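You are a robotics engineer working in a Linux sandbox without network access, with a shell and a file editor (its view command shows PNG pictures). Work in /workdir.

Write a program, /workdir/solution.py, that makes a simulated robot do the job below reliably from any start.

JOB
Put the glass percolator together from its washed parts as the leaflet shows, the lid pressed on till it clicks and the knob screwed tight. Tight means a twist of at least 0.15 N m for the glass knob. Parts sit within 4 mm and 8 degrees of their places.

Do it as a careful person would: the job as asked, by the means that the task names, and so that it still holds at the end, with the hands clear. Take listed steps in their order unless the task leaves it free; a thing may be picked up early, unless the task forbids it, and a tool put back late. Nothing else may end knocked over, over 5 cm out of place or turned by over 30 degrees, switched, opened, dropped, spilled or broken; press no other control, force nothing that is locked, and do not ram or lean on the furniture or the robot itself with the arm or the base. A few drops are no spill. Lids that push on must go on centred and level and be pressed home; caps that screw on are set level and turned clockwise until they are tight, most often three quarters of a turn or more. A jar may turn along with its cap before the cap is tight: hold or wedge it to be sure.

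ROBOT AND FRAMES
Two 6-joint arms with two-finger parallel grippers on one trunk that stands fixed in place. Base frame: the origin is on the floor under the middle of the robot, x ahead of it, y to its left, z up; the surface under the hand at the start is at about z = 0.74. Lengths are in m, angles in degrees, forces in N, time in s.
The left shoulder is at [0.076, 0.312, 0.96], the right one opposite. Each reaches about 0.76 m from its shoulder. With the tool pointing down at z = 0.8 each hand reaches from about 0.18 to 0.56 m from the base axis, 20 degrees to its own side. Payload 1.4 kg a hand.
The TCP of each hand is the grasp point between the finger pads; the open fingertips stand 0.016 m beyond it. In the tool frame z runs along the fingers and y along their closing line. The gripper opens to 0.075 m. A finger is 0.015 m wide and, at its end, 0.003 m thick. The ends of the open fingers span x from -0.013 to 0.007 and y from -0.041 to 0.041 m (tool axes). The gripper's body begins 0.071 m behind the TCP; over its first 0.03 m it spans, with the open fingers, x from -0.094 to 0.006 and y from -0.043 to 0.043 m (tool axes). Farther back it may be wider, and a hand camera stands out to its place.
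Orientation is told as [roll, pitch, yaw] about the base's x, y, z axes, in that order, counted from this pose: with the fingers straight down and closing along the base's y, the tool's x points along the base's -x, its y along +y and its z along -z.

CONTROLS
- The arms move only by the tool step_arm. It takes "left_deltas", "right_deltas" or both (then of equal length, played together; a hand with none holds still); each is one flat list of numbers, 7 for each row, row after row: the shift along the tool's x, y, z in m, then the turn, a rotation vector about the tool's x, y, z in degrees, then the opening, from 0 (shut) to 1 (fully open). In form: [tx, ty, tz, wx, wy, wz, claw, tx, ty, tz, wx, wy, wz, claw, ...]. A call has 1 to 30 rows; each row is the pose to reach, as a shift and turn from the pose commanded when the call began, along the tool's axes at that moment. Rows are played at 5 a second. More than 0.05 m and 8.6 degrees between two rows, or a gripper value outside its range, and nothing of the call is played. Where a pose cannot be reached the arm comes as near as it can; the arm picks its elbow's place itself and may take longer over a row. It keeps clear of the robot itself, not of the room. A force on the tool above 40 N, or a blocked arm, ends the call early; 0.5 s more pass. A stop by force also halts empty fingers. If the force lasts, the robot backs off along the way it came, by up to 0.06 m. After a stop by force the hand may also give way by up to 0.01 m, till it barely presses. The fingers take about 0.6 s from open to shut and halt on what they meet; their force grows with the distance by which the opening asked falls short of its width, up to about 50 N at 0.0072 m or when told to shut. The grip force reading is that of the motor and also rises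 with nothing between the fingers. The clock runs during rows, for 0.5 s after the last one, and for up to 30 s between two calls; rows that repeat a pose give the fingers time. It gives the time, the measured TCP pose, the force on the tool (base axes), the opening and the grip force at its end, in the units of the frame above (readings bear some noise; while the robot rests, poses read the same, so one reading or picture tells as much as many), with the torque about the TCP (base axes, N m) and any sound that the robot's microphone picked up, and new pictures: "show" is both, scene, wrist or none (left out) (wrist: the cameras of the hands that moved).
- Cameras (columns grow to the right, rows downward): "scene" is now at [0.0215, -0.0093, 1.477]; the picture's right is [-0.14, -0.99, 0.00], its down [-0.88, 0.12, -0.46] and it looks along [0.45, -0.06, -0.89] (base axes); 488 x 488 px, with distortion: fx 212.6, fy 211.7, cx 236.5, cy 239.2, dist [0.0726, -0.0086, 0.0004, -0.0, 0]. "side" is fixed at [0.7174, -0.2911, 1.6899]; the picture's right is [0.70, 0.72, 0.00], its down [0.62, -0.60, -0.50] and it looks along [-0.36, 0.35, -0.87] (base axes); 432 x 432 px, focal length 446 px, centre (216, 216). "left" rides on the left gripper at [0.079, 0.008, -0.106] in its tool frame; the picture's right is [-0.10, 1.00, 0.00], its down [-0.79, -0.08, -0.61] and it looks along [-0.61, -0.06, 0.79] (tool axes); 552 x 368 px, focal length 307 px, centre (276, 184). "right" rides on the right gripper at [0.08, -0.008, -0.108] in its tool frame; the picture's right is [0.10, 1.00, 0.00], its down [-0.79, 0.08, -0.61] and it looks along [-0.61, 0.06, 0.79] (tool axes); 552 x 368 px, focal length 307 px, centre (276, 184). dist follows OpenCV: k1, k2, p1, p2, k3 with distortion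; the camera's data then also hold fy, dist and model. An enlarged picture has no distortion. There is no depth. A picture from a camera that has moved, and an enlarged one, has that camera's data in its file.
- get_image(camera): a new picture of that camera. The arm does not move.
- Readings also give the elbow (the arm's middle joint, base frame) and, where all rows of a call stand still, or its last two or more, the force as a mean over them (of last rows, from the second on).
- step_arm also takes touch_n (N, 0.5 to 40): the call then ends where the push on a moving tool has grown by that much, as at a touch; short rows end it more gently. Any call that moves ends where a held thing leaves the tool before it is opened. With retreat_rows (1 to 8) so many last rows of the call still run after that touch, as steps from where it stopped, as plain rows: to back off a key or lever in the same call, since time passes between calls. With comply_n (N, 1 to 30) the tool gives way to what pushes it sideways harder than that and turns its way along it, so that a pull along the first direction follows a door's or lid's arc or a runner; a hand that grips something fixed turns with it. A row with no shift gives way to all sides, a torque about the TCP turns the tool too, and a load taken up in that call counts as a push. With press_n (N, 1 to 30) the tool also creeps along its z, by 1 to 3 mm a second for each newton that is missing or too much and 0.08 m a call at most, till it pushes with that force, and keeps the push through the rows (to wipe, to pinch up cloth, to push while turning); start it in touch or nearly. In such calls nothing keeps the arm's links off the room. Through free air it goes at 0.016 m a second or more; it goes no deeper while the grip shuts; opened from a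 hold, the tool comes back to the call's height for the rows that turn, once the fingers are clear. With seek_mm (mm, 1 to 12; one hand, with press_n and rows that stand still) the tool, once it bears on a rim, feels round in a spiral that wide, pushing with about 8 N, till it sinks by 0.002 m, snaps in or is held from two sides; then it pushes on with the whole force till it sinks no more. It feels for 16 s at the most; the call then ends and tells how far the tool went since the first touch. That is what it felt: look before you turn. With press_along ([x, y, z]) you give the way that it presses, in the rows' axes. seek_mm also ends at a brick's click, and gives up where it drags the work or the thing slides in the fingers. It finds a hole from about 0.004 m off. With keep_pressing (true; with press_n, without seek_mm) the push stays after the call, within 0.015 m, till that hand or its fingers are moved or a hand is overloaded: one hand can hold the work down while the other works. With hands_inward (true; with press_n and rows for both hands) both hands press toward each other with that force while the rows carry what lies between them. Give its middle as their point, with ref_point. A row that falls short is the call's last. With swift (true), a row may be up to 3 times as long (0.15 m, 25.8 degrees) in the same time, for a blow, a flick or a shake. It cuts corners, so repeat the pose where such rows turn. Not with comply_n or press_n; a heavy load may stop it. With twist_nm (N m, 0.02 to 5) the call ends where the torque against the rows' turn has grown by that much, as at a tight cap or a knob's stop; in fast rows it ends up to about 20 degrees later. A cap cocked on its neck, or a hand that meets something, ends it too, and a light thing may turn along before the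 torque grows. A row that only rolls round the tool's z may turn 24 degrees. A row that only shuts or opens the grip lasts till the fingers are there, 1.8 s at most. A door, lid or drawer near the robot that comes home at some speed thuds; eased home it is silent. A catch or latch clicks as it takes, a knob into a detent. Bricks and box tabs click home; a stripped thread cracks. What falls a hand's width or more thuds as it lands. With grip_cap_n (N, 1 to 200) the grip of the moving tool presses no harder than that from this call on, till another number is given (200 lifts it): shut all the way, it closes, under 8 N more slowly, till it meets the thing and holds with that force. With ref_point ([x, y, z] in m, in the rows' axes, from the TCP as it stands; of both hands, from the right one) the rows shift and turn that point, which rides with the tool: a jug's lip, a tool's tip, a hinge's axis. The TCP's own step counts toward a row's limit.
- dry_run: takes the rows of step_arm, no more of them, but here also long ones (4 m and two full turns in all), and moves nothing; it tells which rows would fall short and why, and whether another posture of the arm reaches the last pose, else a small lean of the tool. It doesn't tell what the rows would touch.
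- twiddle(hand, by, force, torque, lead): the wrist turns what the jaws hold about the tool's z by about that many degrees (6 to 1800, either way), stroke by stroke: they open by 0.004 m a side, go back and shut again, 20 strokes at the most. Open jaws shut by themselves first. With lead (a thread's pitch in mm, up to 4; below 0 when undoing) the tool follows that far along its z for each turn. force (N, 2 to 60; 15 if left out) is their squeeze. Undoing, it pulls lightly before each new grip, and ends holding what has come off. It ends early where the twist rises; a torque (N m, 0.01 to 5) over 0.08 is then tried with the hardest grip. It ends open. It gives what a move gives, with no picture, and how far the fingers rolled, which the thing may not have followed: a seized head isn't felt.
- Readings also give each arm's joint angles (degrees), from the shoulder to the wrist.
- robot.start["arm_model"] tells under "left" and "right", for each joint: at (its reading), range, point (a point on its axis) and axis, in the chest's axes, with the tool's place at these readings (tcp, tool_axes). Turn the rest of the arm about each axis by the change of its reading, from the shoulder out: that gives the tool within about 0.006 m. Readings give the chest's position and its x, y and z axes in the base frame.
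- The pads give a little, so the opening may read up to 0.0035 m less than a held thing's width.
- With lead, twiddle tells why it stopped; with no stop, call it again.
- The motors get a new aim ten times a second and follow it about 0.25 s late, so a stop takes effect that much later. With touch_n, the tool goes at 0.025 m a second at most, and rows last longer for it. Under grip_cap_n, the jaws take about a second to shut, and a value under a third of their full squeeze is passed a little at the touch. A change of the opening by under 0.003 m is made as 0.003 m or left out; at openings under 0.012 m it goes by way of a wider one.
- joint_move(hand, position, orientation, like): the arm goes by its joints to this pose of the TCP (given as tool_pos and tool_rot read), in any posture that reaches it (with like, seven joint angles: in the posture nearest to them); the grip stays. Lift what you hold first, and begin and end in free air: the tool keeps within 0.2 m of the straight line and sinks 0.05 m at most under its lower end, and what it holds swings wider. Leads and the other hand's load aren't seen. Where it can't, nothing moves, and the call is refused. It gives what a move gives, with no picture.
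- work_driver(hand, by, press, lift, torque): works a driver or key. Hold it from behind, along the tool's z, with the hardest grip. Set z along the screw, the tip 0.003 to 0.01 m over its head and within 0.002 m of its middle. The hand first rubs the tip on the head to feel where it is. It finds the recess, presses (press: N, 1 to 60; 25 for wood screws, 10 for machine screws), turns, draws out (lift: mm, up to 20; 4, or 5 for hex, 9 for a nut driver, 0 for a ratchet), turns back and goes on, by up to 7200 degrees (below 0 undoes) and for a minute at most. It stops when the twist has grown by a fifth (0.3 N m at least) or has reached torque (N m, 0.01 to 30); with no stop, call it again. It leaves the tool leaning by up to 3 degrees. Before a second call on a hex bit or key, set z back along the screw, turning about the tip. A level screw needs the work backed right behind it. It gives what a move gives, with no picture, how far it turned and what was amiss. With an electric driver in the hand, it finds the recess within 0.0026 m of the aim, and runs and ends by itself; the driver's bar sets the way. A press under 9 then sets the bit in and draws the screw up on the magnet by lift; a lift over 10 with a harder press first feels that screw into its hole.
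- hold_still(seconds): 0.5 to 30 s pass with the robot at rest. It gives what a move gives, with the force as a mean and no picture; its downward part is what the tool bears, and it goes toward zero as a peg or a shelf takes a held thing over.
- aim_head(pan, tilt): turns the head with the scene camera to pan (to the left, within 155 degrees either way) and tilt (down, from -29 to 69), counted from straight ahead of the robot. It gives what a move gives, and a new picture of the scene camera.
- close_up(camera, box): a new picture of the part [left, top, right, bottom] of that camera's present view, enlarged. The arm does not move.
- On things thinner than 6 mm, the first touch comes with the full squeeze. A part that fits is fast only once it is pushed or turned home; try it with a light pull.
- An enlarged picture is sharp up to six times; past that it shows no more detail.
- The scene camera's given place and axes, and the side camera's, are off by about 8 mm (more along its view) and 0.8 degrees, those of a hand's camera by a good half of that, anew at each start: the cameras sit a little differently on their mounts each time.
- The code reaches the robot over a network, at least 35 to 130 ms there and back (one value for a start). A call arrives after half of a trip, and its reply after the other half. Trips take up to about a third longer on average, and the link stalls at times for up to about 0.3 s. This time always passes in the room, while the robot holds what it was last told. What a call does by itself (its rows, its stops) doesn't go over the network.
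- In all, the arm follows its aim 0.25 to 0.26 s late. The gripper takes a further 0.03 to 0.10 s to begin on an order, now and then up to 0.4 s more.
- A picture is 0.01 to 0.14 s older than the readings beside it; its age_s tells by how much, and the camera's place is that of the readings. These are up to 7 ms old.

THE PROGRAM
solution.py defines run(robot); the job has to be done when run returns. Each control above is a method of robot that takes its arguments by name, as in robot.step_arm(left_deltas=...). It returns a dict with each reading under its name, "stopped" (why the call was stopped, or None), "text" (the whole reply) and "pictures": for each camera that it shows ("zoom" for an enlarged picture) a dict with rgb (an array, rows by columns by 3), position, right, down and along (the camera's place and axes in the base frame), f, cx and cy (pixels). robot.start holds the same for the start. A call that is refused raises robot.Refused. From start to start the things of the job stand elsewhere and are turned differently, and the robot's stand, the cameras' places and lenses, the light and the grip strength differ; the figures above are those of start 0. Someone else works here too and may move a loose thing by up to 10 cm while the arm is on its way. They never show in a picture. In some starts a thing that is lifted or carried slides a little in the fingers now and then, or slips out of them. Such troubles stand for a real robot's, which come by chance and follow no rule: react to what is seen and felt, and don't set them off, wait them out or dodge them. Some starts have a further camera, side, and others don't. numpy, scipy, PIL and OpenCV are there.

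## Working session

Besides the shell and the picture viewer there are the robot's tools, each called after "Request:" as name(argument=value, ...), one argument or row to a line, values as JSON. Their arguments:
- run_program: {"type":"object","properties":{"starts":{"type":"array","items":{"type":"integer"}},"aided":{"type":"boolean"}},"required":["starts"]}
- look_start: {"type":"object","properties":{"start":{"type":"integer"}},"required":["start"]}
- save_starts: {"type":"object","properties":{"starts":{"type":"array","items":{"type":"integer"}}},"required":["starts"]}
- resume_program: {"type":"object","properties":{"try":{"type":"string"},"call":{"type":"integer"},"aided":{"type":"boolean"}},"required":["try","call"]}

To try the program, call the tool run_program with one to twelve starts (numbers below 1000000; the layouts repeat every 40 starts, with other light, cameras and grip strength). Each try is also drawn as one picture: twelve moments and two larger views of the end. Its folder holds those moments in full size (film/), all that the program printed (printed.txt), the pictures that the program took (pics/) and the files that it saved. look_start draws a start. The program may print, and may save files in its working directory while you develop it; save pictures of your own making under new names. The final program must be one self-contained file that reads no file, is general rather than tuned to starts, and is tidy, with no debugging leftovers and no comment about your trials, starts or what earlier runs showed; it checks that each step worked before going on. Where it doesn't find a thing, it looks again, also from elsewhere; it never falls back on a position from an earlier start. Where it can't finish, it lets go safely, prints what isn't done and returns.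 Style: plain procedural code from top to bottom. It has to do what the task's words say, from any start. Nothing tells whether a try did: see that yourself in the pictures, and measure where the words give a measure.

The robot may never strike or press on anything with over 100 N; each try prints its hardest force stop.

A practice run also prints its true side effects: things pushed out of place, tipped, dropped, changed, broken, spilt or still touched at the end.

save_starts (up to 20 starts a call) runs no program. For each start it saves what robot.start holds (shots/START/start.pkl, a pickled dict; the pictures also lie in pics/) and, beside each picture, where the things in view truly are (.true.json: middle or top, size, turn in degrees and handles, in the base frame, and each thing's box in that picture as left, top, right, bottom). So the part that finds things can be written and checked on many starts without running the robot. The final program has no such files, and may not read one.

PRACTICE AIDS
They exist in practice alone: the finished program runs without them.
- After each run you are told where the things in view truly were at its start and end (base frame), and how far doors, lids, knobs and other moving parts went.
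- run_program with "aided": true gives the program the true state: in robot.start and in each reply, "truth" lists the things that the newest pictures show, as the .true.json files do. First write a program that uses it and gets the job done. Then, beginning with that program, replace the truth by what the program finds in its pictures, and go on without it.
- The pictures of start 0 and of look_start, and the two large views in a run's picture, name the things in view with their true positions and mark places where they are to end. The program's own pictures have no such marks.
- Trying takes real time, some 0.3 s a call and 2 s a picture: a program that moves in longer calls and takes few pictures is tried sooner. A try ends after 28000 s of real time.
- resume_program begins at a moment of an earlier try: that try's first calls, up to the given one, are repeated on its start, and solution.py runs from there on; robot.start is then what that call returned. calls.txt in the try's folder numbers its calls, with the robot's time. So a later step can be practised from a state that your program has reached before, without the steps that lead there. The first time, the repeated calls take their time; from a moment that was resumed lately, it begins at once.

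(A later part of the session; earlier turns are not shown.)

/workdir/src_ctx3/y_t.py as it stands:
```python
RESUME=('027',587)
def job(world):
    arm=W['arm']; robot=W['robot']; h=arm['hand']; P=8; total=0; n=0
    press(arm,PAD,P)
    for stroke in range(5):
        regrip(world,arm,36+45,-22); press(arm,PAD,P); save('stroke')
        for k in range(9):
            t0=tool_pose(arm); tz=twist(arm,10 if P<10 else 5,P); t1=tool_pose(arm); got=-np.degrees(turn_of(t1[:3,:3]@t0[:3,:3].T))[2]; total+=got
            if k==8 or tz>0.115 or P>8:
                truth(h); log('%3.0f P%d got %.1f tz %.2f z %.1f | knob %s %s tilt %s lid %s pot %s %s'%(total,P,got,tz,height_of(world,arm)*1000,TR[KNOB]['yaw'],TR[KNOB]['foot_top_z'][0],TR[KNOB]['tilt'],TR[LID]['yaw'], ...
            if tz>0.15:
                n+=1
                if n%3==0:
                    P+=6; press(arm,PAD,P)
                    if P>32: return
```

```bash
cd /workdir; cat src/g_pick.py src/j_route.py
```

```text
# ---------------------------------------------------------------- taking a part

# The part's width where it is gripped, how high above its underside the fingertips go, and the squeeze in N.
GRIP = {STEM: (0.0078, 0.095, 30), SPRING: (0.013, 0.004, 10), COLLAR: (0.020, 0.0015, 20), BASKET: (0.0124, 0.024, 30),
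        FILTER: (0.021, 0.006, 20), PLATE: (0.0176, 0.004, 20), LID: (0.028, 0.0195, 40), RING: (0.0045, -0.005, 12),
        KNOB: (0.038, 0.004, 30)}
GOOD = {POT: 0.42, STEM: 0.3, SPRING: 0.25, COLLAR: 0.45, BASKET: 0.45, FILTER: 0.55, PLATE: 0.45, LID: 0.45, RING: 0.55, KNOB: 0.35}
# For a part that has tipped over: the tilts at which it rests, where along its axis it is gripped and its width there,
# and from how far askew it falls into the next better rest.
TIPPED = {STEM: ((100,), 0.095, 0.0078, 22), SPRING: ((90,), 0.009, 0.013, 15), COLLAR: ((90,), 0.0045, 0.020, 45),
          BASKET: ((90, 180), 0.018, 0.060, 28), FILTER: ((131, 180), 0.001, 0.053, 65),
          PLATE: ((148, 180), 0.001, 0.059, 72), RING: ((24,), 0, 0.0045, 90), KNOB: ((90, 180), 0.010, 0.038, 25)}
PAD = np.array([-0.001, 0, 0.011])
RING_WALL = 0.0174
YAWS = np.arange(-105, 106, 15.0)


def standing(pose):
    return pose[2, 2] > 0.8


def heart(name):
    """The point on the part's axis round which the most of it lies."""
    return UP * min(SIZE[name][1] / 2, 0.018)


def lowest(name, rot):
    """How far the part reaches down from its origin when it is turned like this."""
    profile = MODELS[name]["profile"] if name != SPRING else np.array([[0.0065, 0], [0.0065, 0.018]])
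    return (profile @ [-np.hypot(*rot[:2, 2]), rot[2, 2]]).min()


def resting(name, at, yaw, tilt):
    """The pose of a part that rests with its heart over that point and its top tilted toward that yaw."""
    rot = Rotation.from_euler("yz", [tilt, yaw], degrees=True).as_matrix()
    return frame(rot, at - np.r_[(rot @ heart(name))[:2], lowest(name, rot)])


def foot(name, pose, yaw=0.0):
    """The point that a grip of the part is reckoned from: the middle of its underside, if it stands."""
    ground = pose[2, 3] + lowest(name, pose[:3, :3])
    if name == RING:
        # On its blocks the ring has room beneath it. It is gripped a little inside of its wall's middle,
        # so that it can only tip toward the far side.
        wall = pose[2, 3] - RING_WALL * level(yaw - 90) @ pose[:3, 2]
        ground = -np.inf if ground > TABLE + 0.016 else ground - 0.0005
        return np.r_[(pose[:3, 3] + 0.001 * level(yaw + 90))[:2], max(wall, ground - GRIP[name][1])]
    if standing(pose) or name not in TIPPED:
        return pose[:3, 3]
    at = carry(pose, UP * TIPPED[name][1])
    return np.r_[at[:2], max(at[2] - 0.007, ground + 0.0015) - GRIP[name][1]]


def grip_pose(name, at, yaw, pitch):
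    """The tool's pose that grips the part when it stands at that point."""
    rot = attitude(yaw, pitch)
    pos = at - rot @ (PAD + [0.002, RING_WALL, 0] if name == RING else PAD)
    pos[..., 2] = at[..., 2] + GRIP[name][1] - (rot[..., 2, :] @ FINGER_OUTLINE[1:3].T / 1000).min(-1)
    return frame(rot, pos)


def wide_gap(name, stands=True):
    return GRIP[name][0] + (0.014 if name in (BASKET, RING) else 0.02) if stands else min(TIPPED[name][2] + 0.02, FULL_GAP)


def stand_off(name, at):
    """From where the hand comes to a part: from above, and from the front where the part is close to the robot."""
    return UP * (0.06 if name == STEM else 0.045) + level(0) * np.clip(0.26 - at[..., :1], 0, 0.04)


def postures(world, arm, goals, away, gap, skip):
    """Joint angles for these tool poses, and a cost for each: it has to be reached, also so far away, with room round it."""
    shape, cost = goals.shape[:-2], np.full(goals.shape[:-2], np.inf)
    q, high = np.zeros(shape + (6,)), np.zeros(shape + (6,))
    ok = np.hypot(*np.moveaxis(carry(goals, np.array([[-0.044, 0, -0.17]]))[..., 0, :2] - arm["base"][:2], -1, 0)) < 0.6
    for poses, out in ((goals, q), (shifted(goals, away), high)):
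        if ok.any():
            out[ok], miss = inverse(arm, poses[ok], None if out is q else q[ok])
            ok[ok] = miss < 0.001
    if ok.any():
        room = np.minimum(clearance(world, arm, q[ok], gap, None, skip), clearance(world, arm, high[ok], gap, None, skip))
        straight = np.maximum(45 - np.minimum(q[ok][:, 2], high[ok][:, 2]), 0)
        cost[ok] = np.abs(q[ok][:, 5]) / 100 + (straight / 12) ** 2 + crowding(room)
    return q, cost


def vantage(world, arm, goals, points, aside, gap):
    """Joint angles from which the hand's camera takes in these points and so much round them, and the hand hides few
    of them: for the first of these tool poses that will do, or for one that is farther back or leans less."""
    poses, cost = [], []
    for rank, goal in enumerate(goals):
        for back in (0, 0.025, 0.05, 0.08):
            for lean in (0, 10, 20):
                poses.append(frame(turn(goal[:3, 1] * np.radians(lean)) @ goal[:3, :3], goal[:3, 3] - back * np.cross(goal[:3, 1], UP)))
                cost.append(0.3 * rank + back / 0.06 + lean / 15)
    q, miss = inverse(arm, np.array(poses))
    around = (points[:, None] + aside * level(np.arange(0, 360, 90))).reshape(-1, 3)
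    own = [carry(arm["grasp"], MODELS[arm["held"]]["at"])] if arm["held"] else []
    hulls = [ConvexHull(corners).equations for corners in hand_bodies(gap) + own]
    for k, pose in enumerate(poses):
        uv = project(dict(arm["lens"], camera=pose @ arm["mount"]), around)[0]
        hidden = np.any([behind_hull(planes, carry(np.linalg.inv(pose), points), arm["mount"][:3, 3]) for planes in hulls], 0)
        cost[k] += min(np.maximum(np.maximum(-uv, uv - arm["lens"]["size"]), 0).max() / 15, 20) + 12 * hidden.mean() ** 2
    cost += np.minimum(crowding(clearance(world, arm, q, gap, load(arm))), 50) + 1000 * (miss > 0.002)
    if cost.min() > 50:
        raise Trouble("the %s hand has no room to look" % arm["hand"])
    return q[cost.argmin()]


def spun(pose, step):
    return [pose @ frame(turn(UP * np.radians(angle)), np.zeros(3)) for angle in range(0, 360, step)]


def look(arm, name, pose, aside, solids=()):
    """Find the part near that pose in a new picture. Gives its pose, the share of it that was found, and the covariance."""
    m = MODELS[name]
    pic = snap(arm, carry(pose, m["at"][m["at"][:, 2] > 0.1] if name == POT else m["at"]), aside + 0.003)
    pic["solids"] = solids
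    if name == SPRING:
        return locate(m, spun(pose, 30), pic, aside, aside, spin=20)
    found = locate(m, [pose], pic, aside, aside)
    if aside > 0.01 and found[1] < GOOD[name] + 0.15:
        middle = carry(pose, m["at"].mean(0))
        rots = turn(level(np.arange(0, 360, 45)) * np.radians(4))
        again = locate(m, frame(rots, middle - rots @ middle) @ pose, pic, aside, aside, 8)
        return max(found, again, key=lambda x: x[1])
    # Of two fits that are about as good, the one that is nearer to what was expected is kept.
    near = fit(m, pose, [pic], (0.01, 0.01, 0.01, 6, 6, 0.01), reaches=(4, 3, 2, 2))
    return near if near[1] > found[1] - 0.05 else found


def look_tipped(arm, name, at, aside):
    """Find the part near that point where it may have tipped over, at any angle."""
    pic = snap(arm, at[None] + heart(name), aside + max(SIZE[name]))
    poses = [resting(name, at, yaw, tilt) for tilt in TIPPED[name][0]
             for yaw in range(0, 180 if name == SPRING else 360, 360 if tilt == 180 else 5 if name == STEM else 10)]
    if name == SPRING:
        return locate(MODELS[name], [each for pose in poses for each in spun(pose, 90)], pic, aside, 0, 10, spin=30)
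    return locate(MODELS[name], poses, pic, aside, 0, 12)


def reach(arm, goal, **options):
    """Move the tool in a straight line to that pose, or as near to it as the joints allow."""
    now = tool_pose(arm)
    share = np.linspace(0, 1, 2 + int(np.linalg.norm(goal[:3, 3] - now[:3, 3]) / 0.012))[1:, None]
    line = frame(turn(share * turn_of(goal[:3, :3] @ now[:3, :3].T)) @ now[:3, :3], now[:3, 3] + share * (goal[:3, 3] - now[:3, 3]))
    path, miss = inverse(arm, line, joints(arm), 1.0)
    if miss.max() > 0.015:
        raise Trouble("the %s hand does not reach so far" % arm["hand"])
    glide(arm, path, **options)


def rise(arm, by, **options):
    reach(arm, shifted(tool_pose(arm), UP * by), **options)


def settle(arm, point, goal, aside, deep):
    """Bring a point that rides with the tool to the goal, within so much aside and so much in height."""
    for _ in range(3):
        miss = goal - carry(tool_pose(arm), point)
        if np.hypot(*miss[:2]) < aside and abs(miss[2]) < deep:
            break
        tolerance = np.array([aside * 80, deep * 110, 9, aside * 150, 9, 9])
        creep(arm, way_to(arm, point, goal, [0, 1, 3]), tolerance)


def check_grip(arm):
    """See how the part lies in the fingers."""
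    name = arm["held"]
    if arm["opening"] < GRIP[name][0] * 0.6 - 0.002:
        raise Trouble("the %s is not in the fingers" % name)
    pose, score, _ = look(arm, name, tool_pose(arm) @ arm["grasp"], 0.004)
    if score < GOOD[name] + 0.08:
        pose, score, _ = max((pose, score, _), look(arm, name, tool_pose(arm) @ arm["grasp"], 0.02), key=lambda x: x[1])
    if score < GOOD[name] * 0.7:
        raise Trouble("the %s is not to be seen in the fingers" % name)
    arm["grasp"] = np.linalg.inv(tool_pose(arm)) @ pose


def sight(world, arm, name):
    """Find the part from where the hand is about to take it, and note where it stands or lies."""
    pose, rough = world["parts"][name], name in world["rough"]
    aside = unsure(arm, pose[:3, 3]) + 0.008 * rough
    seen, score, cov = look(arm, name, pose, aside)
    if name in TIPPED and score < GOOD[name] + 0.2 * rough:
        at = carry(pose, heart(name))
        tipped = look_tipped(arm, name, np.r_[at[:2], rests_on(world, None, at)], aside)
        seen, score, cov = tipped if tipped[1] > score + 0.03 else (seen, score, cov)
    if score < GOOD[name]:
        world["not at"].append((name, pose[:3, 3]))
        del world["parts"][name]
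        raise Trouble("the %s is not where it was" % name)
    if min(seen[2, 2], pose[2, 2]) > 0.98:
        seen = learn(arm, seen, cov, pose[:3, 3], 12 if rough else 3)
    world["parts"][name] = seen
    world["rough"].discard(name)
    return seen


def pick(world, arm, name, yaw, pitch):
    """Take the part and lift it. Gives False, with nothing touched, if it turns out to lie otherwise than was thought."""
    before = world["parts"][name]
    at, gap = foot(name, before, yaw), wide_gap(name, standing(before))
    above = shifted(grip_pose(name, at, yaw, pitch), stand_off(name, at))
    points, wider = carry(before, MODELS[name]["at"][::9]), min(gap + 0.015, FULL_GAP)
    world["failed"].append((arm["hand"], yaw, pitch))
    travel(world, arm, vantage(world, arm, [above], points, unsure(arm, at) / 2, wider), wider)
    seen = sight(world, arm, name)
    if standing(seen) != standing(before) or not standing(seen) and angle_between(seen[:3, 2], before[:3, 2]) > 30:
        world["failed"].pop()
        return False
    if 0.25 < np.hypot(*seen[:2, 2]) and not standing(seen):
        yaw += (heading(seen[:3, 2]) - yaw + 90) % 180 - 90
    goal = grip_pose(name, foot(name, seen, yaw), yaw, pitch)
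    above = shifted(goal, stand_off(name, at))
    if np.linalg.norm(above - tool_pose(arm)) > 0.2 or np.hypot(*(above - tool_pose(arm))[:2, 3]) > 0.015:
        reach(arm, above)
    for height in (SIZE[name][1] - GRIP[name][1] + 0.005 if standing(seen) else 0.02, 0):
        goal = shifted(grip_pose(name, foot(name, seen, yaw), yaw, pitch), UP * height)
        reach(arm, goal, gap=gap, pace=0.5, free=height > 0)
        if height == 0:
            settle(arm, PAD, carry(goal, PAD), 0.001, 0.003)
        again, score, _ = look(arm, name, seen, 0.006)
        if score < GOOD[name]:
            again, score, _ = max((again, score, _), look(arm, name, seen, 0.015), key=lambda x: x[1])
        if score < GOOD[name] * 0.85:
            raise Trouble("the %s is not under the hand" % name)
        seen = again
    goal = grip_pose(name, foot(name, seen, yaw), yaw, pitch)
    settle(arm, PAD, carry(goal, PAD), 0.001 if name == RING else 0.0015, 0.0015)
    set_gap(arm, 0, grip_cap_n=GRIP[name][2])
    send(arm, [arm["aim"]] * 3)
    grasp = np.linalg.inv(tool_pose(arm)) @ seen
    centring = RING_WALL * (name == RING) - carry(grasp, UP * (GRIP[name][1] + 0.006))[1]
    arm["held"], arm["grasp"] = name, shifted(grasp, [0, centring, 0])
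    del world["parts"][name]
    world["not at"] = []
    rise(arm, 0.015, pace=0.5)
    reach(arm, shifted(goal, stand_off(name, at)))
    check_grip(arm)
    world["failed"] = []
    return True


def let_go(arm, gap):
    set_gap(arm, gap)
    arm["held"] = None


def put_down(world, arm, at, yaw, pitch):
    """Set the held part on the table at that point."""
    name, rot = arm["held"], attitude(yaw, pitch)
    axis = rot @ arm["grasp"][:3, 2]
    if abs(axis[2]) > 0.8:
        askew = turn_of(swing(axis, UP * np.sign(axis[2])))
        rot = turn(askew * min(1, np.radians(5) / np.linalg.norm(askew))) @ rot
    held = frame(rot, np.zeros(3)) @ arm["grasp"]
    low = min(held[2, 3] + lowest(name, held[:3, :3]), (FINGER_OUTLINE @ rot[2]).min() / 1000)
    goal = frame(rot, at - np.r_[carry(held, heart(name))[:2], low])
    travel(world, arm, inverse(arm, shifted(goal, UP * 0.03))[0])
    reach(arm, shifted(goal, UP * -0.003), pace=0.3, free=False)
    note("down", name)
    held = tool_pose(arm) @ arm["grasp"]
    let_go(arm, min(arm["opening"] + (0.014 if name in (BASKET, RING) else 0.02), FULL_GAP))
    tilt = min(angle_between(held[:3, 2], way) for way in ((UP, -UP) if name in (SPRING, COLLAR) else (UP,)))
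    rest = 0 if name not in TIPPED or tilt < TIPPED[name][3] + 10 else TIPPED[name][0][0]
    world["parts"][name] = resting(name, np.r_[carry(held, heart(name))[:2], TABLE], heading(held[:3, 2]), rest)
    world["rough"].add(name)
    rise(arm, max(0.04, TABLE + max(SIZE[name]) + 0.035 - tool_pose(arm)[2, 3]), pace=0.5)


# ---------------------------------------------------------------- which hand takes a part where

PLACE_PITCHES = np.array([-10.0, -16, -22, -28, -34, -40])
PITCHES = np.r_[-46, PLACE_PITCHES[::-1], 0, 10, 20, 28, 36]


def slant_cost(pitch):
    return np.abs(pitch + 22) / 14 + np.maximum(-34 - pitch, 0) / 8


def grip_costs(world, arm, name, at, pitches, yaws=None, stands=True):
    """For a part at each of these points: the best yaw of the hand at each pitch, and its cost."""
    yaws = heading(at - arm["base"])[:, None] + YAWS if yaws is None else np.broadcast_to(yaws, (len(at), len(yaws)))
    goals = grip_pose(name, at[:, None, None], yaws[:, None], pitches[:, None])
    cost = postures(world, arm, goals, stand_off(name, at)[:, None, None], wide_gap(name, stands), (name,))[1]
    if name == RING and world["board"] is not None:
        x, y, _ = np.moveaxis(np.abs(carry(np.linalg.inv(world["board"]), carry(goals, PAD[None])[..., 0, :])), -1, 0)
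        cost += 6 * np.maximum(1 - (np.hypot(x - BLOCKS, np.maximum(y - 0.028, 0)) / RING_WALL) ** 2, 0) ** 2
    for hand, yaw, pitch in world["failed"]:
        cost += (hand == arm["hand"]) * 1.5 * np.exp(-((yaws[:, None] - yaw) / 20) ** 2 - ((pitches[:, None] - pitch) / 20) ** 2)
    return np.take_along_axis(yaws, cost.argmin(2), 1), cost.min(2)


def free_spots(world, name):
    """Places on the table where the part has room."""
    stand, spots = posts(world, (name,)), world["spots"]
    room = (np.linalg.norm(spots[:, None, :2] - stand[:, :2], axis=2) - stand[:, 2]).min(1)
    if world["board"] is not None:
        room = np.minimum(room, box_distance(carry(np.linalg.inv(world["board"]), spots), *BOARD))
    for pose, low, high in world["boxes"]:
        room = np.minimum(room, box_distance(carry(np.linalg.inv(pose), spots), low, high) - 0.03)
    return spots[room > SIZE[name][0] + 0.03]


def place_costs(world, name):
    costs = {hand: np.array([best_place(world, arm, name, pitch)[1] for pitch in PLACE_PITCHES]) + slant_cost(PLACE_PITCHES)
             for hand, arm in world["arms"].items()}
    if min(cost.min() for cost in costs.values()) == np.inf:
        raise Trouble("no hand reaches the pot")
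    return costs


def rate_spots(world, name, near):
    """The free places on the table, and for each the cost of taking the part there and on from there into the pot."""
    spots, places = free_spots(world, name), place_costs(world, name)
    onward = np.full(len(spots), np.inf)
    for hand, arm in world["arms"].items():
        best = np.argsort(places[hand] + 0.01 * slant_cost(PLACE_PITCHES))[:2] if places[hand].min() < np.inf else [2]
        cost = grip_costs(world, arm, name, spots, PLACE_PITCHES[best])[1]
        onward = np.minimum(onward, (cost + np.minimum(places[hand][best], 12)).min(1))
    if onward.min(initial=np.inf) == np.inf:
        raise Trouble("there is no room to set the %s down" % name)
    return spots[onward < np.inf], (onward + 1.5 * np.linalg.norm(spots - near, axis=1))[onward < np.inf]


def best_spot(world, arm, name, pitch, spots, onward):
    """The cost of setting the part down at the best of these places, and that place with the hand's yaw and pitch there."""
    yaws, cost = (x[:, 0] for x in grip_costs(world, arm, name, spots, np.array([pitch])))
    k = (cost + onward).argmin()
    return cost[k] + onward[k], (spots[k], yaws[k], pitch)


def moves_standing(world, name):
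    """The ways to take a standing part: into the pot or, where that is awkward, first to a better place."""
    at, places = world["parts"][name][:3, 3], place_costs(world, name)
    takes = [(arm, *(x[0] for x in grip_costs(world, arm, name, at[None], PITCHES))) for arm in world["arms"].values()]
    moves = [(cost[PITCHES == pitch][0] + onward, arm, yaws[PITCHES == pitch][0], pitch, None)
             for arm, yaws, cost in takes for pitch, onward in zip(PLACE_PITCHES, places[arm["hand"]])]
    if min(move[0] for move in moves) > 2.5:
        spots, onward = rate_spots(world, name, at)
        for arm, yaws, cost in takes:
            cost = cost + slant_cost(PITCHES) + 1
            for k in np.argsort(cost)[:min(2, np.isfinite(cost).sum())]:
                value, goal = best_spot(world, arm, name, PITCHES[k], spots, onward)
                moves.append((cost[k] + value, arm, yaws[k], PITCHES[k], goal))
    return moves


def moves_tipped(world, name):
    """The ways to take a part that has tipped over: to turn it up, or first to lay it where there is room for that."""
    pose, (rests, _, _, askew) = world["parts"][name], TIPPED[name]
    at, tilt, moves = foot(name, pose), angle_between(pose[:3, 2], UP), []
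    spots, onward = rate_spots(world, name, at)
    flat = tilt > 170
    for arm in world["arms"].values():
        for way in (1, -1):
            along = None if flat else heading(way * pose[:3, 2])[None]
            yaws, cost = (x[0] for x in grip_costs(world, arm, name, at[None], PITCHES, along, False))
            for sign in (1, -1) if flat or name in (SPRING, COLLAR) else (way,):
                wanted = PITCHES - sign * (tilt - 90 * flat)
                pitches = np.clip(wanted, PITCHES[0], PITCHES[-1])
                total = cost + np.where(np.abs(wanted - pitches) < askew, 4 * np.abs(wanted - pitches) / askew, np.inf)
                for k in np.argsort(total)[:min(2, np.isfinite(total).sum())]:
                    value, goal = best_spot(world, arm, name, pitches[k], spots, onward)
                    moves.append((total[k] + value, arm, yaws[k], PITCHES[k], goal))
            k = (cost + slant_cost(PITCHES)).argmin()
            if cost[k] < np.inf:
                roomy = 20 + 20 * np.abs(np.hypot(*(spots - arm["base"])[:, :2].T) - 0.42)
                value, goal = best_spot(world, arm, name, PITCHES[k], spots, roomy)
                moves.append((cost[k] + value, arm, yaws[k], PITCHES[k], goal))
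    return moves


def route(world, name):
    """The next move for a part on the table: the arm, its yaw and pitch to take it with, and where it goes.
    That is None for the pot; else it is a point on the table, with the hand's yaw and pitch there."""
    tipped = name in TIPPED and not standing(world["parts"][name])
    best = min(moves_tipped(world, name) if tipped else moves_standing(world, name), key=lambda x: x[0], default=[np.inf])
    if best[0] == np.inf:
        if name in world["rough"]:
            world["not at"].append((name, world["parts"][name][:3, 3]))
        raise Trouble("no hand can take the %s where it is" % name)
    note("route", name, cost=best[0], left=best[1]["hand"] == "left", yaw=best[2], pitch=best[3], goal=np.r_[best[4][0], best[4][1:]] if best[4] else 0)
    return best[1:]
```

```bash
cd /workdir; cat src/h_place.py src/i_knob.py
```

```text
# ---------------------------------------------------------------- setting a part in its place

# Heights above the table: of what the part has to go over, and of its underside when it is let go and when seated.
PLACE = {STEM: (0.132, 0.005, 0.004), SPRING: (0.146, 0.075, 0.062), COLLAR: (0.146, 0.083, 0.080),
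         BASKET: (0.146, 0.092, 0.089), FILTER: (0.146, 0.098, 0.091), PLATE: (0.146, 0.127, 0.125),
         LID: (0.146, 0.127, 0.125), RING: (0.163, 0.161, 0.143), KNOB: (0.157, 0.1525, 0.147)}
HOVER = 0.007


def release_height(name, pitch):
    """How low the part can be brought before it is let go, without the fingers meeting the pot's rim."""
    loose = PLACE[name][1]
    if name in (LID, RING, KNOB):
        return loose
    corners = both_fingers(np.array([FINGER_BODIES[0][4:], FINGER_WAIST, FINGER_BODIES[1][4:5] + FINGER_BODIES[1][6:]]), GRIP[name][0] + 0.008)[0]
    edges = np.vstack([np.linspace(corners[0, 1], corners[1, 1]), np.linspace(corners[1, 1], corners[2, 1]),
                       np.linspace(corners[0, 3], corners[1, 3]), np.linspace(corners[1, 3], corners[2, 3])])
    points = carry(grip_pose(name, np.array([0, 0, loose]), 0, pitch), edges / 1000)
    return loose + max(0, 0.134 - points[np.hypot(*points[:, :2].T) > 0.04, 2].min())


def best_place(world, arm, name, pitch):
    """The best yaw to set the part into the pot with, and its cost."""
    pot = world["parts"][POT][:3, 3]
    yaws = heading(pot - arm["base"]) + YAWS
    entry, loose = PLACE[name][0], release_height(name, pitch)
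    goals = grip_pose(name, pot + UP * loose, yaws, pitch)
    cost = postures(world, arm, goals, UP * (entry + 0.025 - loose), GRIP[name][0] + 0.006, (POT, name))[1]
    return yaws[cost.argmin()], cost.min()


def stack_solids(world, pot, skip=None):
    return [(MODELS[POT]["profile"], pot)] + [(MODELS[name]["profile"], pot @ pose) for name, pose in world["stack"].items()
                                              if name not in (skip, SPRING)]


def held_solid(arm):
    return [(MODELS[arm["held"]]["profile"], tool_pose(arm) @ arm["grasp"])] if arm["held"] not in (None, SPRING) else []


def see_pot(world, arm, aside):
    """Find the pot in the hand's camera by its rim, or by its lid once that is on."""
    known, lift = world["parts"][POT], UP * PLACE[LID][2]
    name = LID if LID in world["stack"] else POT
    solids = held_solid(arm) + [(MODELS[part]["profile"], known @ pose) for part, pose in world["stack"].items() if part in (RING, KNOB)]
    for window in (aside, aside + 0.012):
        seen, score, cov = look(arm, name, shifted(known, lift) if name == LID else known, window, solids)
        if score > GOOD[name]:
            break
    else:
        raise Trouble("the pot is not where it was")
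    lever = np.eye(6)
    if name == POT:
        lever[:3, 3:] = np.cross(np.eye(3), -lift)
        seen = seen @ upright(lift)
    if aside > 0.01:
        seen = learn(arm, seen, lever @ cov @ lever.T, known[:3, 3] + lift)
    world["parts"][POT] = frame(known[:3, :3], seen[:3, 3] - lift)


def come_to_pot(world, arm, goals, gap=None):
    """Move to one of these tool poses, or near it, and find the pot from there."""
    top = world["parts"][POT][:3, 3] + UP * SIZE[POT][1]
    rim = top + SIZE[POT][0] * level(np.arange(0, 360, 15))
    travel(world, arm, vantage(world, arm, goals, rim, unsure(arm, top) / 2, gap or arm["opening"]), gap)
    if arm["held"]:
        check_grip(arm)
    see_pot(world, arm, unsure(arm, top))


def see_stacked(world, arm, name, slack):
    """Measure how a part that is already in the pot stands there. Gives the share of it that was found."""
    pot = world["parts"][POT]
    m, prior = MODELS[name], pot @ upright(UP * PLACE[name][2])
    pose = pot @ world["stack"][name]
    pic = snap(arm, carry(pose, m["at"][m["at"][:, 2] > 0.1] if name == STEM else m["at"]), 0.006)
    pic["solids"] = stack_solids(world, pot, name) + held_solid(arm)
    guesses = [pose] + [shifted(pose, pic["camera"][:3, :2] @ shift * project(pic, pose[:3, 3])[1] / pic["f"])
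                        for _, shift in slide(m, pose, pic, 40)]
    pose, score, _ = max((fit(m, guess, [pic], slack, prior) for guess in guesses), key=lambda x: x[1])
    if score > 0.2:
        world["stack"][name] = np.linalg.inv(pot) @ pose
    return score


def target(world, name, height):
    """The point at that height on the axis that the part has to follow, and the way of that axis."""
    guide = np.eye(4) if name in (STEM, LID, RING, KNOB) else world["stack"][STEM]
    guide = world["parts"][POT] @ guide
    return carry(guide, UP * (world["parts"][POT][2, 3] + height - guide[2, 3])), guide[:3, 2]


def hold_at(arm, at, axis, yaw):
    """The tool's pose that holds the part's underside at that point, along that axis."""
    if arm["held"] == RING:
        axis = turn(level(yaw) * np.radians(-4)) @ axis
    held = tool_pose(arm) @ arm["grasp"]
    rot = swing(held[:3, 2], axis) @ tool_pose(arm)[:3, :3]
    rot = turn(axis * np.radians((yaw - heading(rot[:, 1]) + 270) % 360 - 180)) @ rot
    return frame(rot, at - rot @ arm["grasp"][:3, 3])


def line_up(world, arm, name, yaw, entry):
    """Bring the part over its place, so that a turn of the shoulder alone will thread it on at that height."""
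    enough = {STEM: 0.002, LID: 0.0008, KNOB: 0.0009}.get(name, 0.0006)
    reach(arm, hold_at(arm, *target(world, name, entry + HOVER), yaw), pace=0.5)
    for _ in range(10):
        check_grip(arm)
        see_pot(world, arm, 0.005)
        at, axis = target(world, name, entry)
        held = tool_pose(arm) @ arm["grasp"]
        step = way_to(arm, arm["grasp"][:3, 3], at, [0, 1, 3])
        miss = np.abs(step[[0, 3]] * [0.0075, 0.0043]).max()
        note("line", name, step=step[[0, 1, 3]], miss=miss * 1000, q=arm["q"])
        if held[2, 3] < at[2] + 0.002 or angle_between(held[:3, 2], axis) > (8 if name == RING else 3.5):
            rise(arm, 0.012, pace=0.5)
            reach(arm, hold_at(arm, *target(world, name, entry + HOVER), yaw), pace=0.3)
        elif miss < enough:
            return
        else:
            creep(arm, step * [1, 0, 1, 1, 1, 1], np.array([0.04, 9, 9, 0.09, 9, 9]))
    if miss > enough + 0.001:
        raise Trouble("the %s cannot be lined up" % name)


def height_of(world, arm):
    """How high the held part's underside is above the pot's."""
    return (tool_pose(arm) @ arm["grasp"])[2, 3] - world["parts"][POT][2, 3]


def sink(world, arm, height):
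    """Lower the held part to that height by the shoulder alone, pressing with a few newtons at most. Did it get there?"""
    start = arm["q"] + arm["sag"]
    name = arm["held"]
    step = way_to(arm, arm["grasp"][:3, 3], target(world, name, height)[0], [0, 1, 3])[1]
    shoulder = np.eye(6)[1]
    for lead in (0.7, 1.0, 1.3, 1.6):
        aims = [start + shoulder * (lead * arm["friction"][1] + share * step) for share in (0.3, 0.6, 0.8, 1, 1, 1)]
        send(arm, aims[0 if lead < 1 else 3:])
        if height_of(world, arm) < height + 0.002:
            break
    send(arm, [arm["q"] + arm["sag"]])
    return height_of(world, arm) < height + 0.003


def press_lid(arm):
    """Press the lid down, harder step by step, till it clicks."""
    middle = carry(arm["grasp"], UP * 0.025)
    for force in (6, 10, 14, 17, 20, 23, 26, 29):
        press(arm, middle, force)
        if "snap" in arm["heard"] or "click" in arm["heard"]:
            break
    press(arm, middle, 0)
    note("pressed", LID, force=force)
    if "snap" not in arm["heard"] and "click" not in arm["heard"]:
        raise Trouble("the lid does not click")


def seat_ring(world, arm, yaw, pitch):
    """Where the ring has caught on the lid's neck, push its high side down with the fingertips."""
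    tip = FINGER_OUTLINE[2] * [1, 0, 1] / 1000
    for depth in (0.005, 0.007, 0.009, 0.011, None):
        pot = world["parts"][POT]
        pic = snap(arm, pot[None, :3, 3] + UP * 0.15, 0.03)
        pic["solids"] = stack_solids(world, pot, RING)
        guesses = [pot @ frame(turn(level(way) * np.radians(tilt)), UP * height)
                   for way in range(0, 360, 30) for tilt, height in ((10, 0.153), (20, 0.150))]
        flat = fit(MODELS[RING], pot @ upright(UP * PLACE[RING][2]), [pic], (0.0015, 0.0015, 0.0008, 1.5, 1.5, 0.01))
        caught = max([fit(MODELS[RING], guess, [pic], (0.002, 0.002, 0.004, 6, 6, 0.01)) for guess in guesses]
                     + [locate(MODELS[RING], guesses, pic, 0.005, 0, 8)], key=lambda x: x[1])
        ring = (flat if flat[1] > caught[1] - 0.05 else caught)[0]
        note("ring", RING, flat=flat[1], caught=caught[1], height=(ring - pot)[2, 3] * 1000, tilt_=np.degrees(ring[:2, 2]))
        if max(flat[1], caught[1]) < 0.3:
            del world["stack"][RING]
            raise Trouble("the ring is not on the lid")
        if (ring - pot)[2, 3] < PLACE[RING][2] + 0.002:
            return
        if depth is None:
            raise Trouble("the ring does not go down")
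        out = -unit(ring[:3, 2] * [1, 1, 0])
        high = ring[:3, 3] + RING_WALL * unit(out - ring[:3, 2] * (out @ ring[:3, 2])) + ring[:3, 2] * SIZE[RING][1]
        start = np.r_[high[:2], max(high[2], pot[2, 3] + PLACE[KNOB][0]) + 0.005]
        end = np.r_[(pot[:3, 3] + 0.019 * out)[:2], high[2] - depth]
        rot = attitude(yaw, pitch)
        reach(arm, frame(rot, start - rot @ tip), gap=0.002, pace=0.5)
        settle(arm, tip, start, 0.0008, 0.002)
        reach(arm, frame(rot, end - rot @ tip), pace=0.3, free=False)
        rise(arm, 0.02, pace=0.5)
        reach(arm, frame(rot, pot[:3, 3] + UP * 0.19 - rot @ tip), gap=0.05)
        see_pot(world, arm, 0.005)


def held_pitch(arm):
    """The hand's pitch when the part that it holds is upright."""
    return np.degrees(np.arctan2(arm["grasp"][0, 2], -arm["grasp"][2, 2]))


def place(world, arm, name):
    world["lifted"], pitch = name, held_pitch(arm)
    yaw = best_place(world, arm, name, pitch)[0]
    entry, loose, seat = PLACE[name][0], release_height(name, pitch), PLACE[name][2]
    aside = level(yaw + 90) * (SIZE[name][0] + 0.015) * (1 if arm["hand"] == "left" else -1)
    above = world["parts"][POT][:3, 3] + UP * (entry + 0.025)
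    come_to_pot(world, arm, [hold_at(arm, above + side * aside, UP, yaw) for side in (1, -1, 0)])
    if name not in (STEM, LID, RING, KNOB):
        see_stacked(world, arm, STEM, (0.001, 0.001, 0.0004, 0.7, 0.7, 0.01))
    above = target(world, name, entry + 0.02)
    reach(arm, hold_at(arm, *above, yaw), pace=0.7)
    if name in (STEM, LID):
        # These have room at first: the stem's foot in the pot, and the lid's neck round the stem.
        settle(arm, arm["grasp"][:3, 3], above[0], 0.002, 0.01)
        entry = 0.03 if name == STEM else SIZE[POT][1]
    if name == RING:
        # The finger inside the ring comes down on the lid's neck.
        loose = PLACE[KNOB][0] + (tool_pose(arm) @ arm["grasp"])[2, 3] - carry(tool_pose(arm), FINGER_OUTLINE / 1000)[:, 2].min()
        entry = loose + 0.001
    line_up(world, arm, name, yaw, entry)
    arm["heard"] = ""
    entered = sink(world, arm, max(entry - 0.006, loose))
    note("entered", name, ok=entered)
    if not entered:
        raise Trouble("the %s does not go on" % name)
    if loose < entry - 0.006:
        reach(arm, hold_at(arm, *target(world, name, loose), yaw), pace=0.3, free=False)
    note("lowered", name)
    if name == LID:
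        press_lid(arm)
    let_go(arm, GRIP[name][0] + 0.008)
    world["stack"][name] = upright(UP * seat)
    rise(arm, max(0.03 + entry - loose - GRIP[name][1], 0.03), pace=0.5)
    note("released", name)
    see_pot(world, arm, 0.004)
    if name in (STEM, SPRING, COLLAR, BASKET, FILTER, PLATE):
        see_stacked(world, arm, STEM, (0.001, 0.001, 0.0004, 0.7, 0.7, 0.01))
    if name in (COLLAR, BASKET, FILTER, PLATE):
        see_stacked(world, arm, name, (0.001, 0.001, 0.01, 2, 2, 0.01))
    if name == RING:
        seat_ring(world, arm, yaw, pitch)


# ---------------------------------------------------------------- screwing the knob tight

TIGHT, MOST_TURN = 0.15, 1700
LIGHT_PRESS, HARD_PRESS = 16, 27


def twist(arm, by, force):
    """Turn the held knob clockwise about the vertical while pressing on it. Gives the torque that this took."""
    start, middle = tool_pose(arm), carry(arm["grasp"], UP * 0.01)
    centre = carry(start, middle)
    turns = turn(np.outer(np.radians(np.linspace(0, by, 4)[1:]), -UP))
    path = inverse(arm, frame(turns, centre - turns @ centre) @ start, joints(arm), 1.0)[0]
    lead = arm["sag"] - arm["error"][:6] + np.clip((path[-1] - joints(arm)) / 0.25, -1, 1) * arm["friction"]
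    aims = [q + lead + strain(arm, q, middle, -force * UP) for q in path]
    send(arm, aims + aims[-1:] * 2)
    now, reply = tool_pose(arm), arm["reply"]
    lever = now[:3, 3] - carry(now, middle)
    return (reply[arm["hand"] + "_torque"] + np.cross(lever, reply.get(arm["hand"] + "_mean force", arm["force"])))[2]


def grip_knob(world, arm, yaw, pitch):
    """Turn the open hand round the knob to that yaw and grip it."""
    height = PLACE[KNOB][1] - 0.001
    now = heading(tool_pose(arm)[:3, 1]) - 90
    yaws = np.linspace(yaw + (now - yaw + 180) % 360 - 180, yaw, 8)
    glide(arm, inverse(arm, grip_pose(KNOB, world["parts"][POT][:3, 3] + UP * (height + 0.003), yaws, pitch), joints(arm), 1.0)[0], pace=0.8)
    see_pot(world, arm, 0.006)
    at = world["parts"][POT][:3, 3] + UP * height
    settle(arm, PAD, carry(grip_pose(KNOB, at, yaw, pitch), PAD), 0.001, 0.0012)
    set_gap(arm, 0, grip_cap_n=200)
    send(arm, [arm["aim"]] * 2)
    if arm["opening"] < GRIP[KNOB][0] - 0.007:
        raise Trouble("the knob is not in the fingers")
    arm["grasp"] = np.linalg.inv(tool_pose(arm)) @ upright(at)


def best_stroke(world):
    """The arm and pitch that turn the knob best, and the yaws between which they can."""
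    at, strokes = world["parts"][POT][:3, 3] + UP * PLACE[KNOB][1], []
    for arm in world["arms"].values():
        yaws = heading(at - arm["base"]) + YAWS
        for pitch in (-10, -16, -22, -28, -34):
            cost = postures(world, arm, grip_pose(KNOB, at, yaws, pitch), UP * 0.02, wide_gap(KNOB), (POT, KNOB))[1]
            strokes += [(cost[k:k + steps + 1].max() + 6 / steps - pitch / 20, arm, pitch, yaws[k + steps], yaws[k])
                        for steps in (8, 6, 4, 2) for k in range(len(yaws) - steps)]
    best = min(strokes, key=lambda x: x[0])
    if best[0] == np.inf:
        raise Trouble("the hand has no room to turn the knob")
    return best[1:]


def stroke(arm, by, idle, stiff):
    """Turn the knob by up to so much, step by step, and note the torque of each step as idle or as stiff.
    While the knob is stiff it is pressed hard, so that lid and pot stay put. Gives True once it is tight."""
    force = 0
    while by > 0:
        want, step = (HARD_PRESS, 6.0) if stiff else (LIGHT_PRESS, 12.0)
        if force != want:
            force = want
            press(arm, PAD, force)
        torque = twist(arm, step, force)
        extra = torque - np.median(idle) if len(idle) > 4 else 0.0
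        note("twist", KNOB, by=by, torque=torque, extra=extra, force=force)
        by -= step
        if extra > 0.08:
            stiff.append(extra)
        else:
            idle.append(torque)
            stiff.clear()
        if len(stiff) > 3 and np.mean(stiff[-3:]) > TIGHT + 0.05 or len(stiff) > 9 and np.mean(np.sort(stiff)[-4:]) > TIGHT:
            return True
    return False


def screw_knob(world):
    """Run the knob down stroke by stroke till it is tight."""
    arm, pitch, first, last = best_stroke(world)
    note("stroke", KNOB, left=arm["hand"] == "left", pitch=pitch, first=first, last=last)
    park(world, arm["other"])
    at = world["parts"][POT][:3, 3] + UP * PLACE[KNOB][1]
    come_to_pot(world, arm, [grip_pose(KNOB, at + UP * 0.035, (first + last) / 2, pitch)], wide_gap(KNOB))
    for height in (0.035, 0.004):
        reach(arm, grip_pose(KNOB, world["parts"][POT][:3, 3] + UP * (PLACE[KNOB][1] + height), (first + last) / 2, pitch), pace=0.5)
    idle, stiff, tight = arm["idle"], arm["stiff"], False
    for _ in range(int(MOST_TURN / (first - last))):
        grip_knob(world, arm, first, pitch)
        tight = stroke(arm, first - last, idle, stiff)
        press(arm, PAD, 0)
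        set_gap(arm, wide_gap(KNOB))
        if tight or len(stiff) > 30:
            break
    rise(arm, 0.035, pace=0.5)
    if not tight:
        raise Trouble("the knob does not get tight")
    see_pot(world, arm, 0.006)
    see_stacked(world, arm, KNOB, (0.001, 0.001, 0.004, 3, 3, 0.01))
    note("tight", KNOB)
```

```bash
cd /workdir; dev/b.sh x_dev.py y_t.py; wc solution.py; tail -3 solution.py; ls runs | tail -8; free -m
```

```text
  2084  14053 108414 solution.py
        for a in world['arms'].values(): log(a['hand'],'err',a['error'],'kick',a['kick'].ravel())
        pickle.dump(list(PICS),open('pics.pkl','wb')); log('peak MB',__import__('resource').getrusage(0).ru_maxrss//1024)
UPTO=9; VERB=True; RESUME=None
032_start8
033_start8
034_start0
034_start12
034_start15
034_start22
034_start3
034_start8
               total        used        free      shared  buff/cache   available
Mem:            3984         363        3021          13         828        3621
Swap:              0           0           0
```

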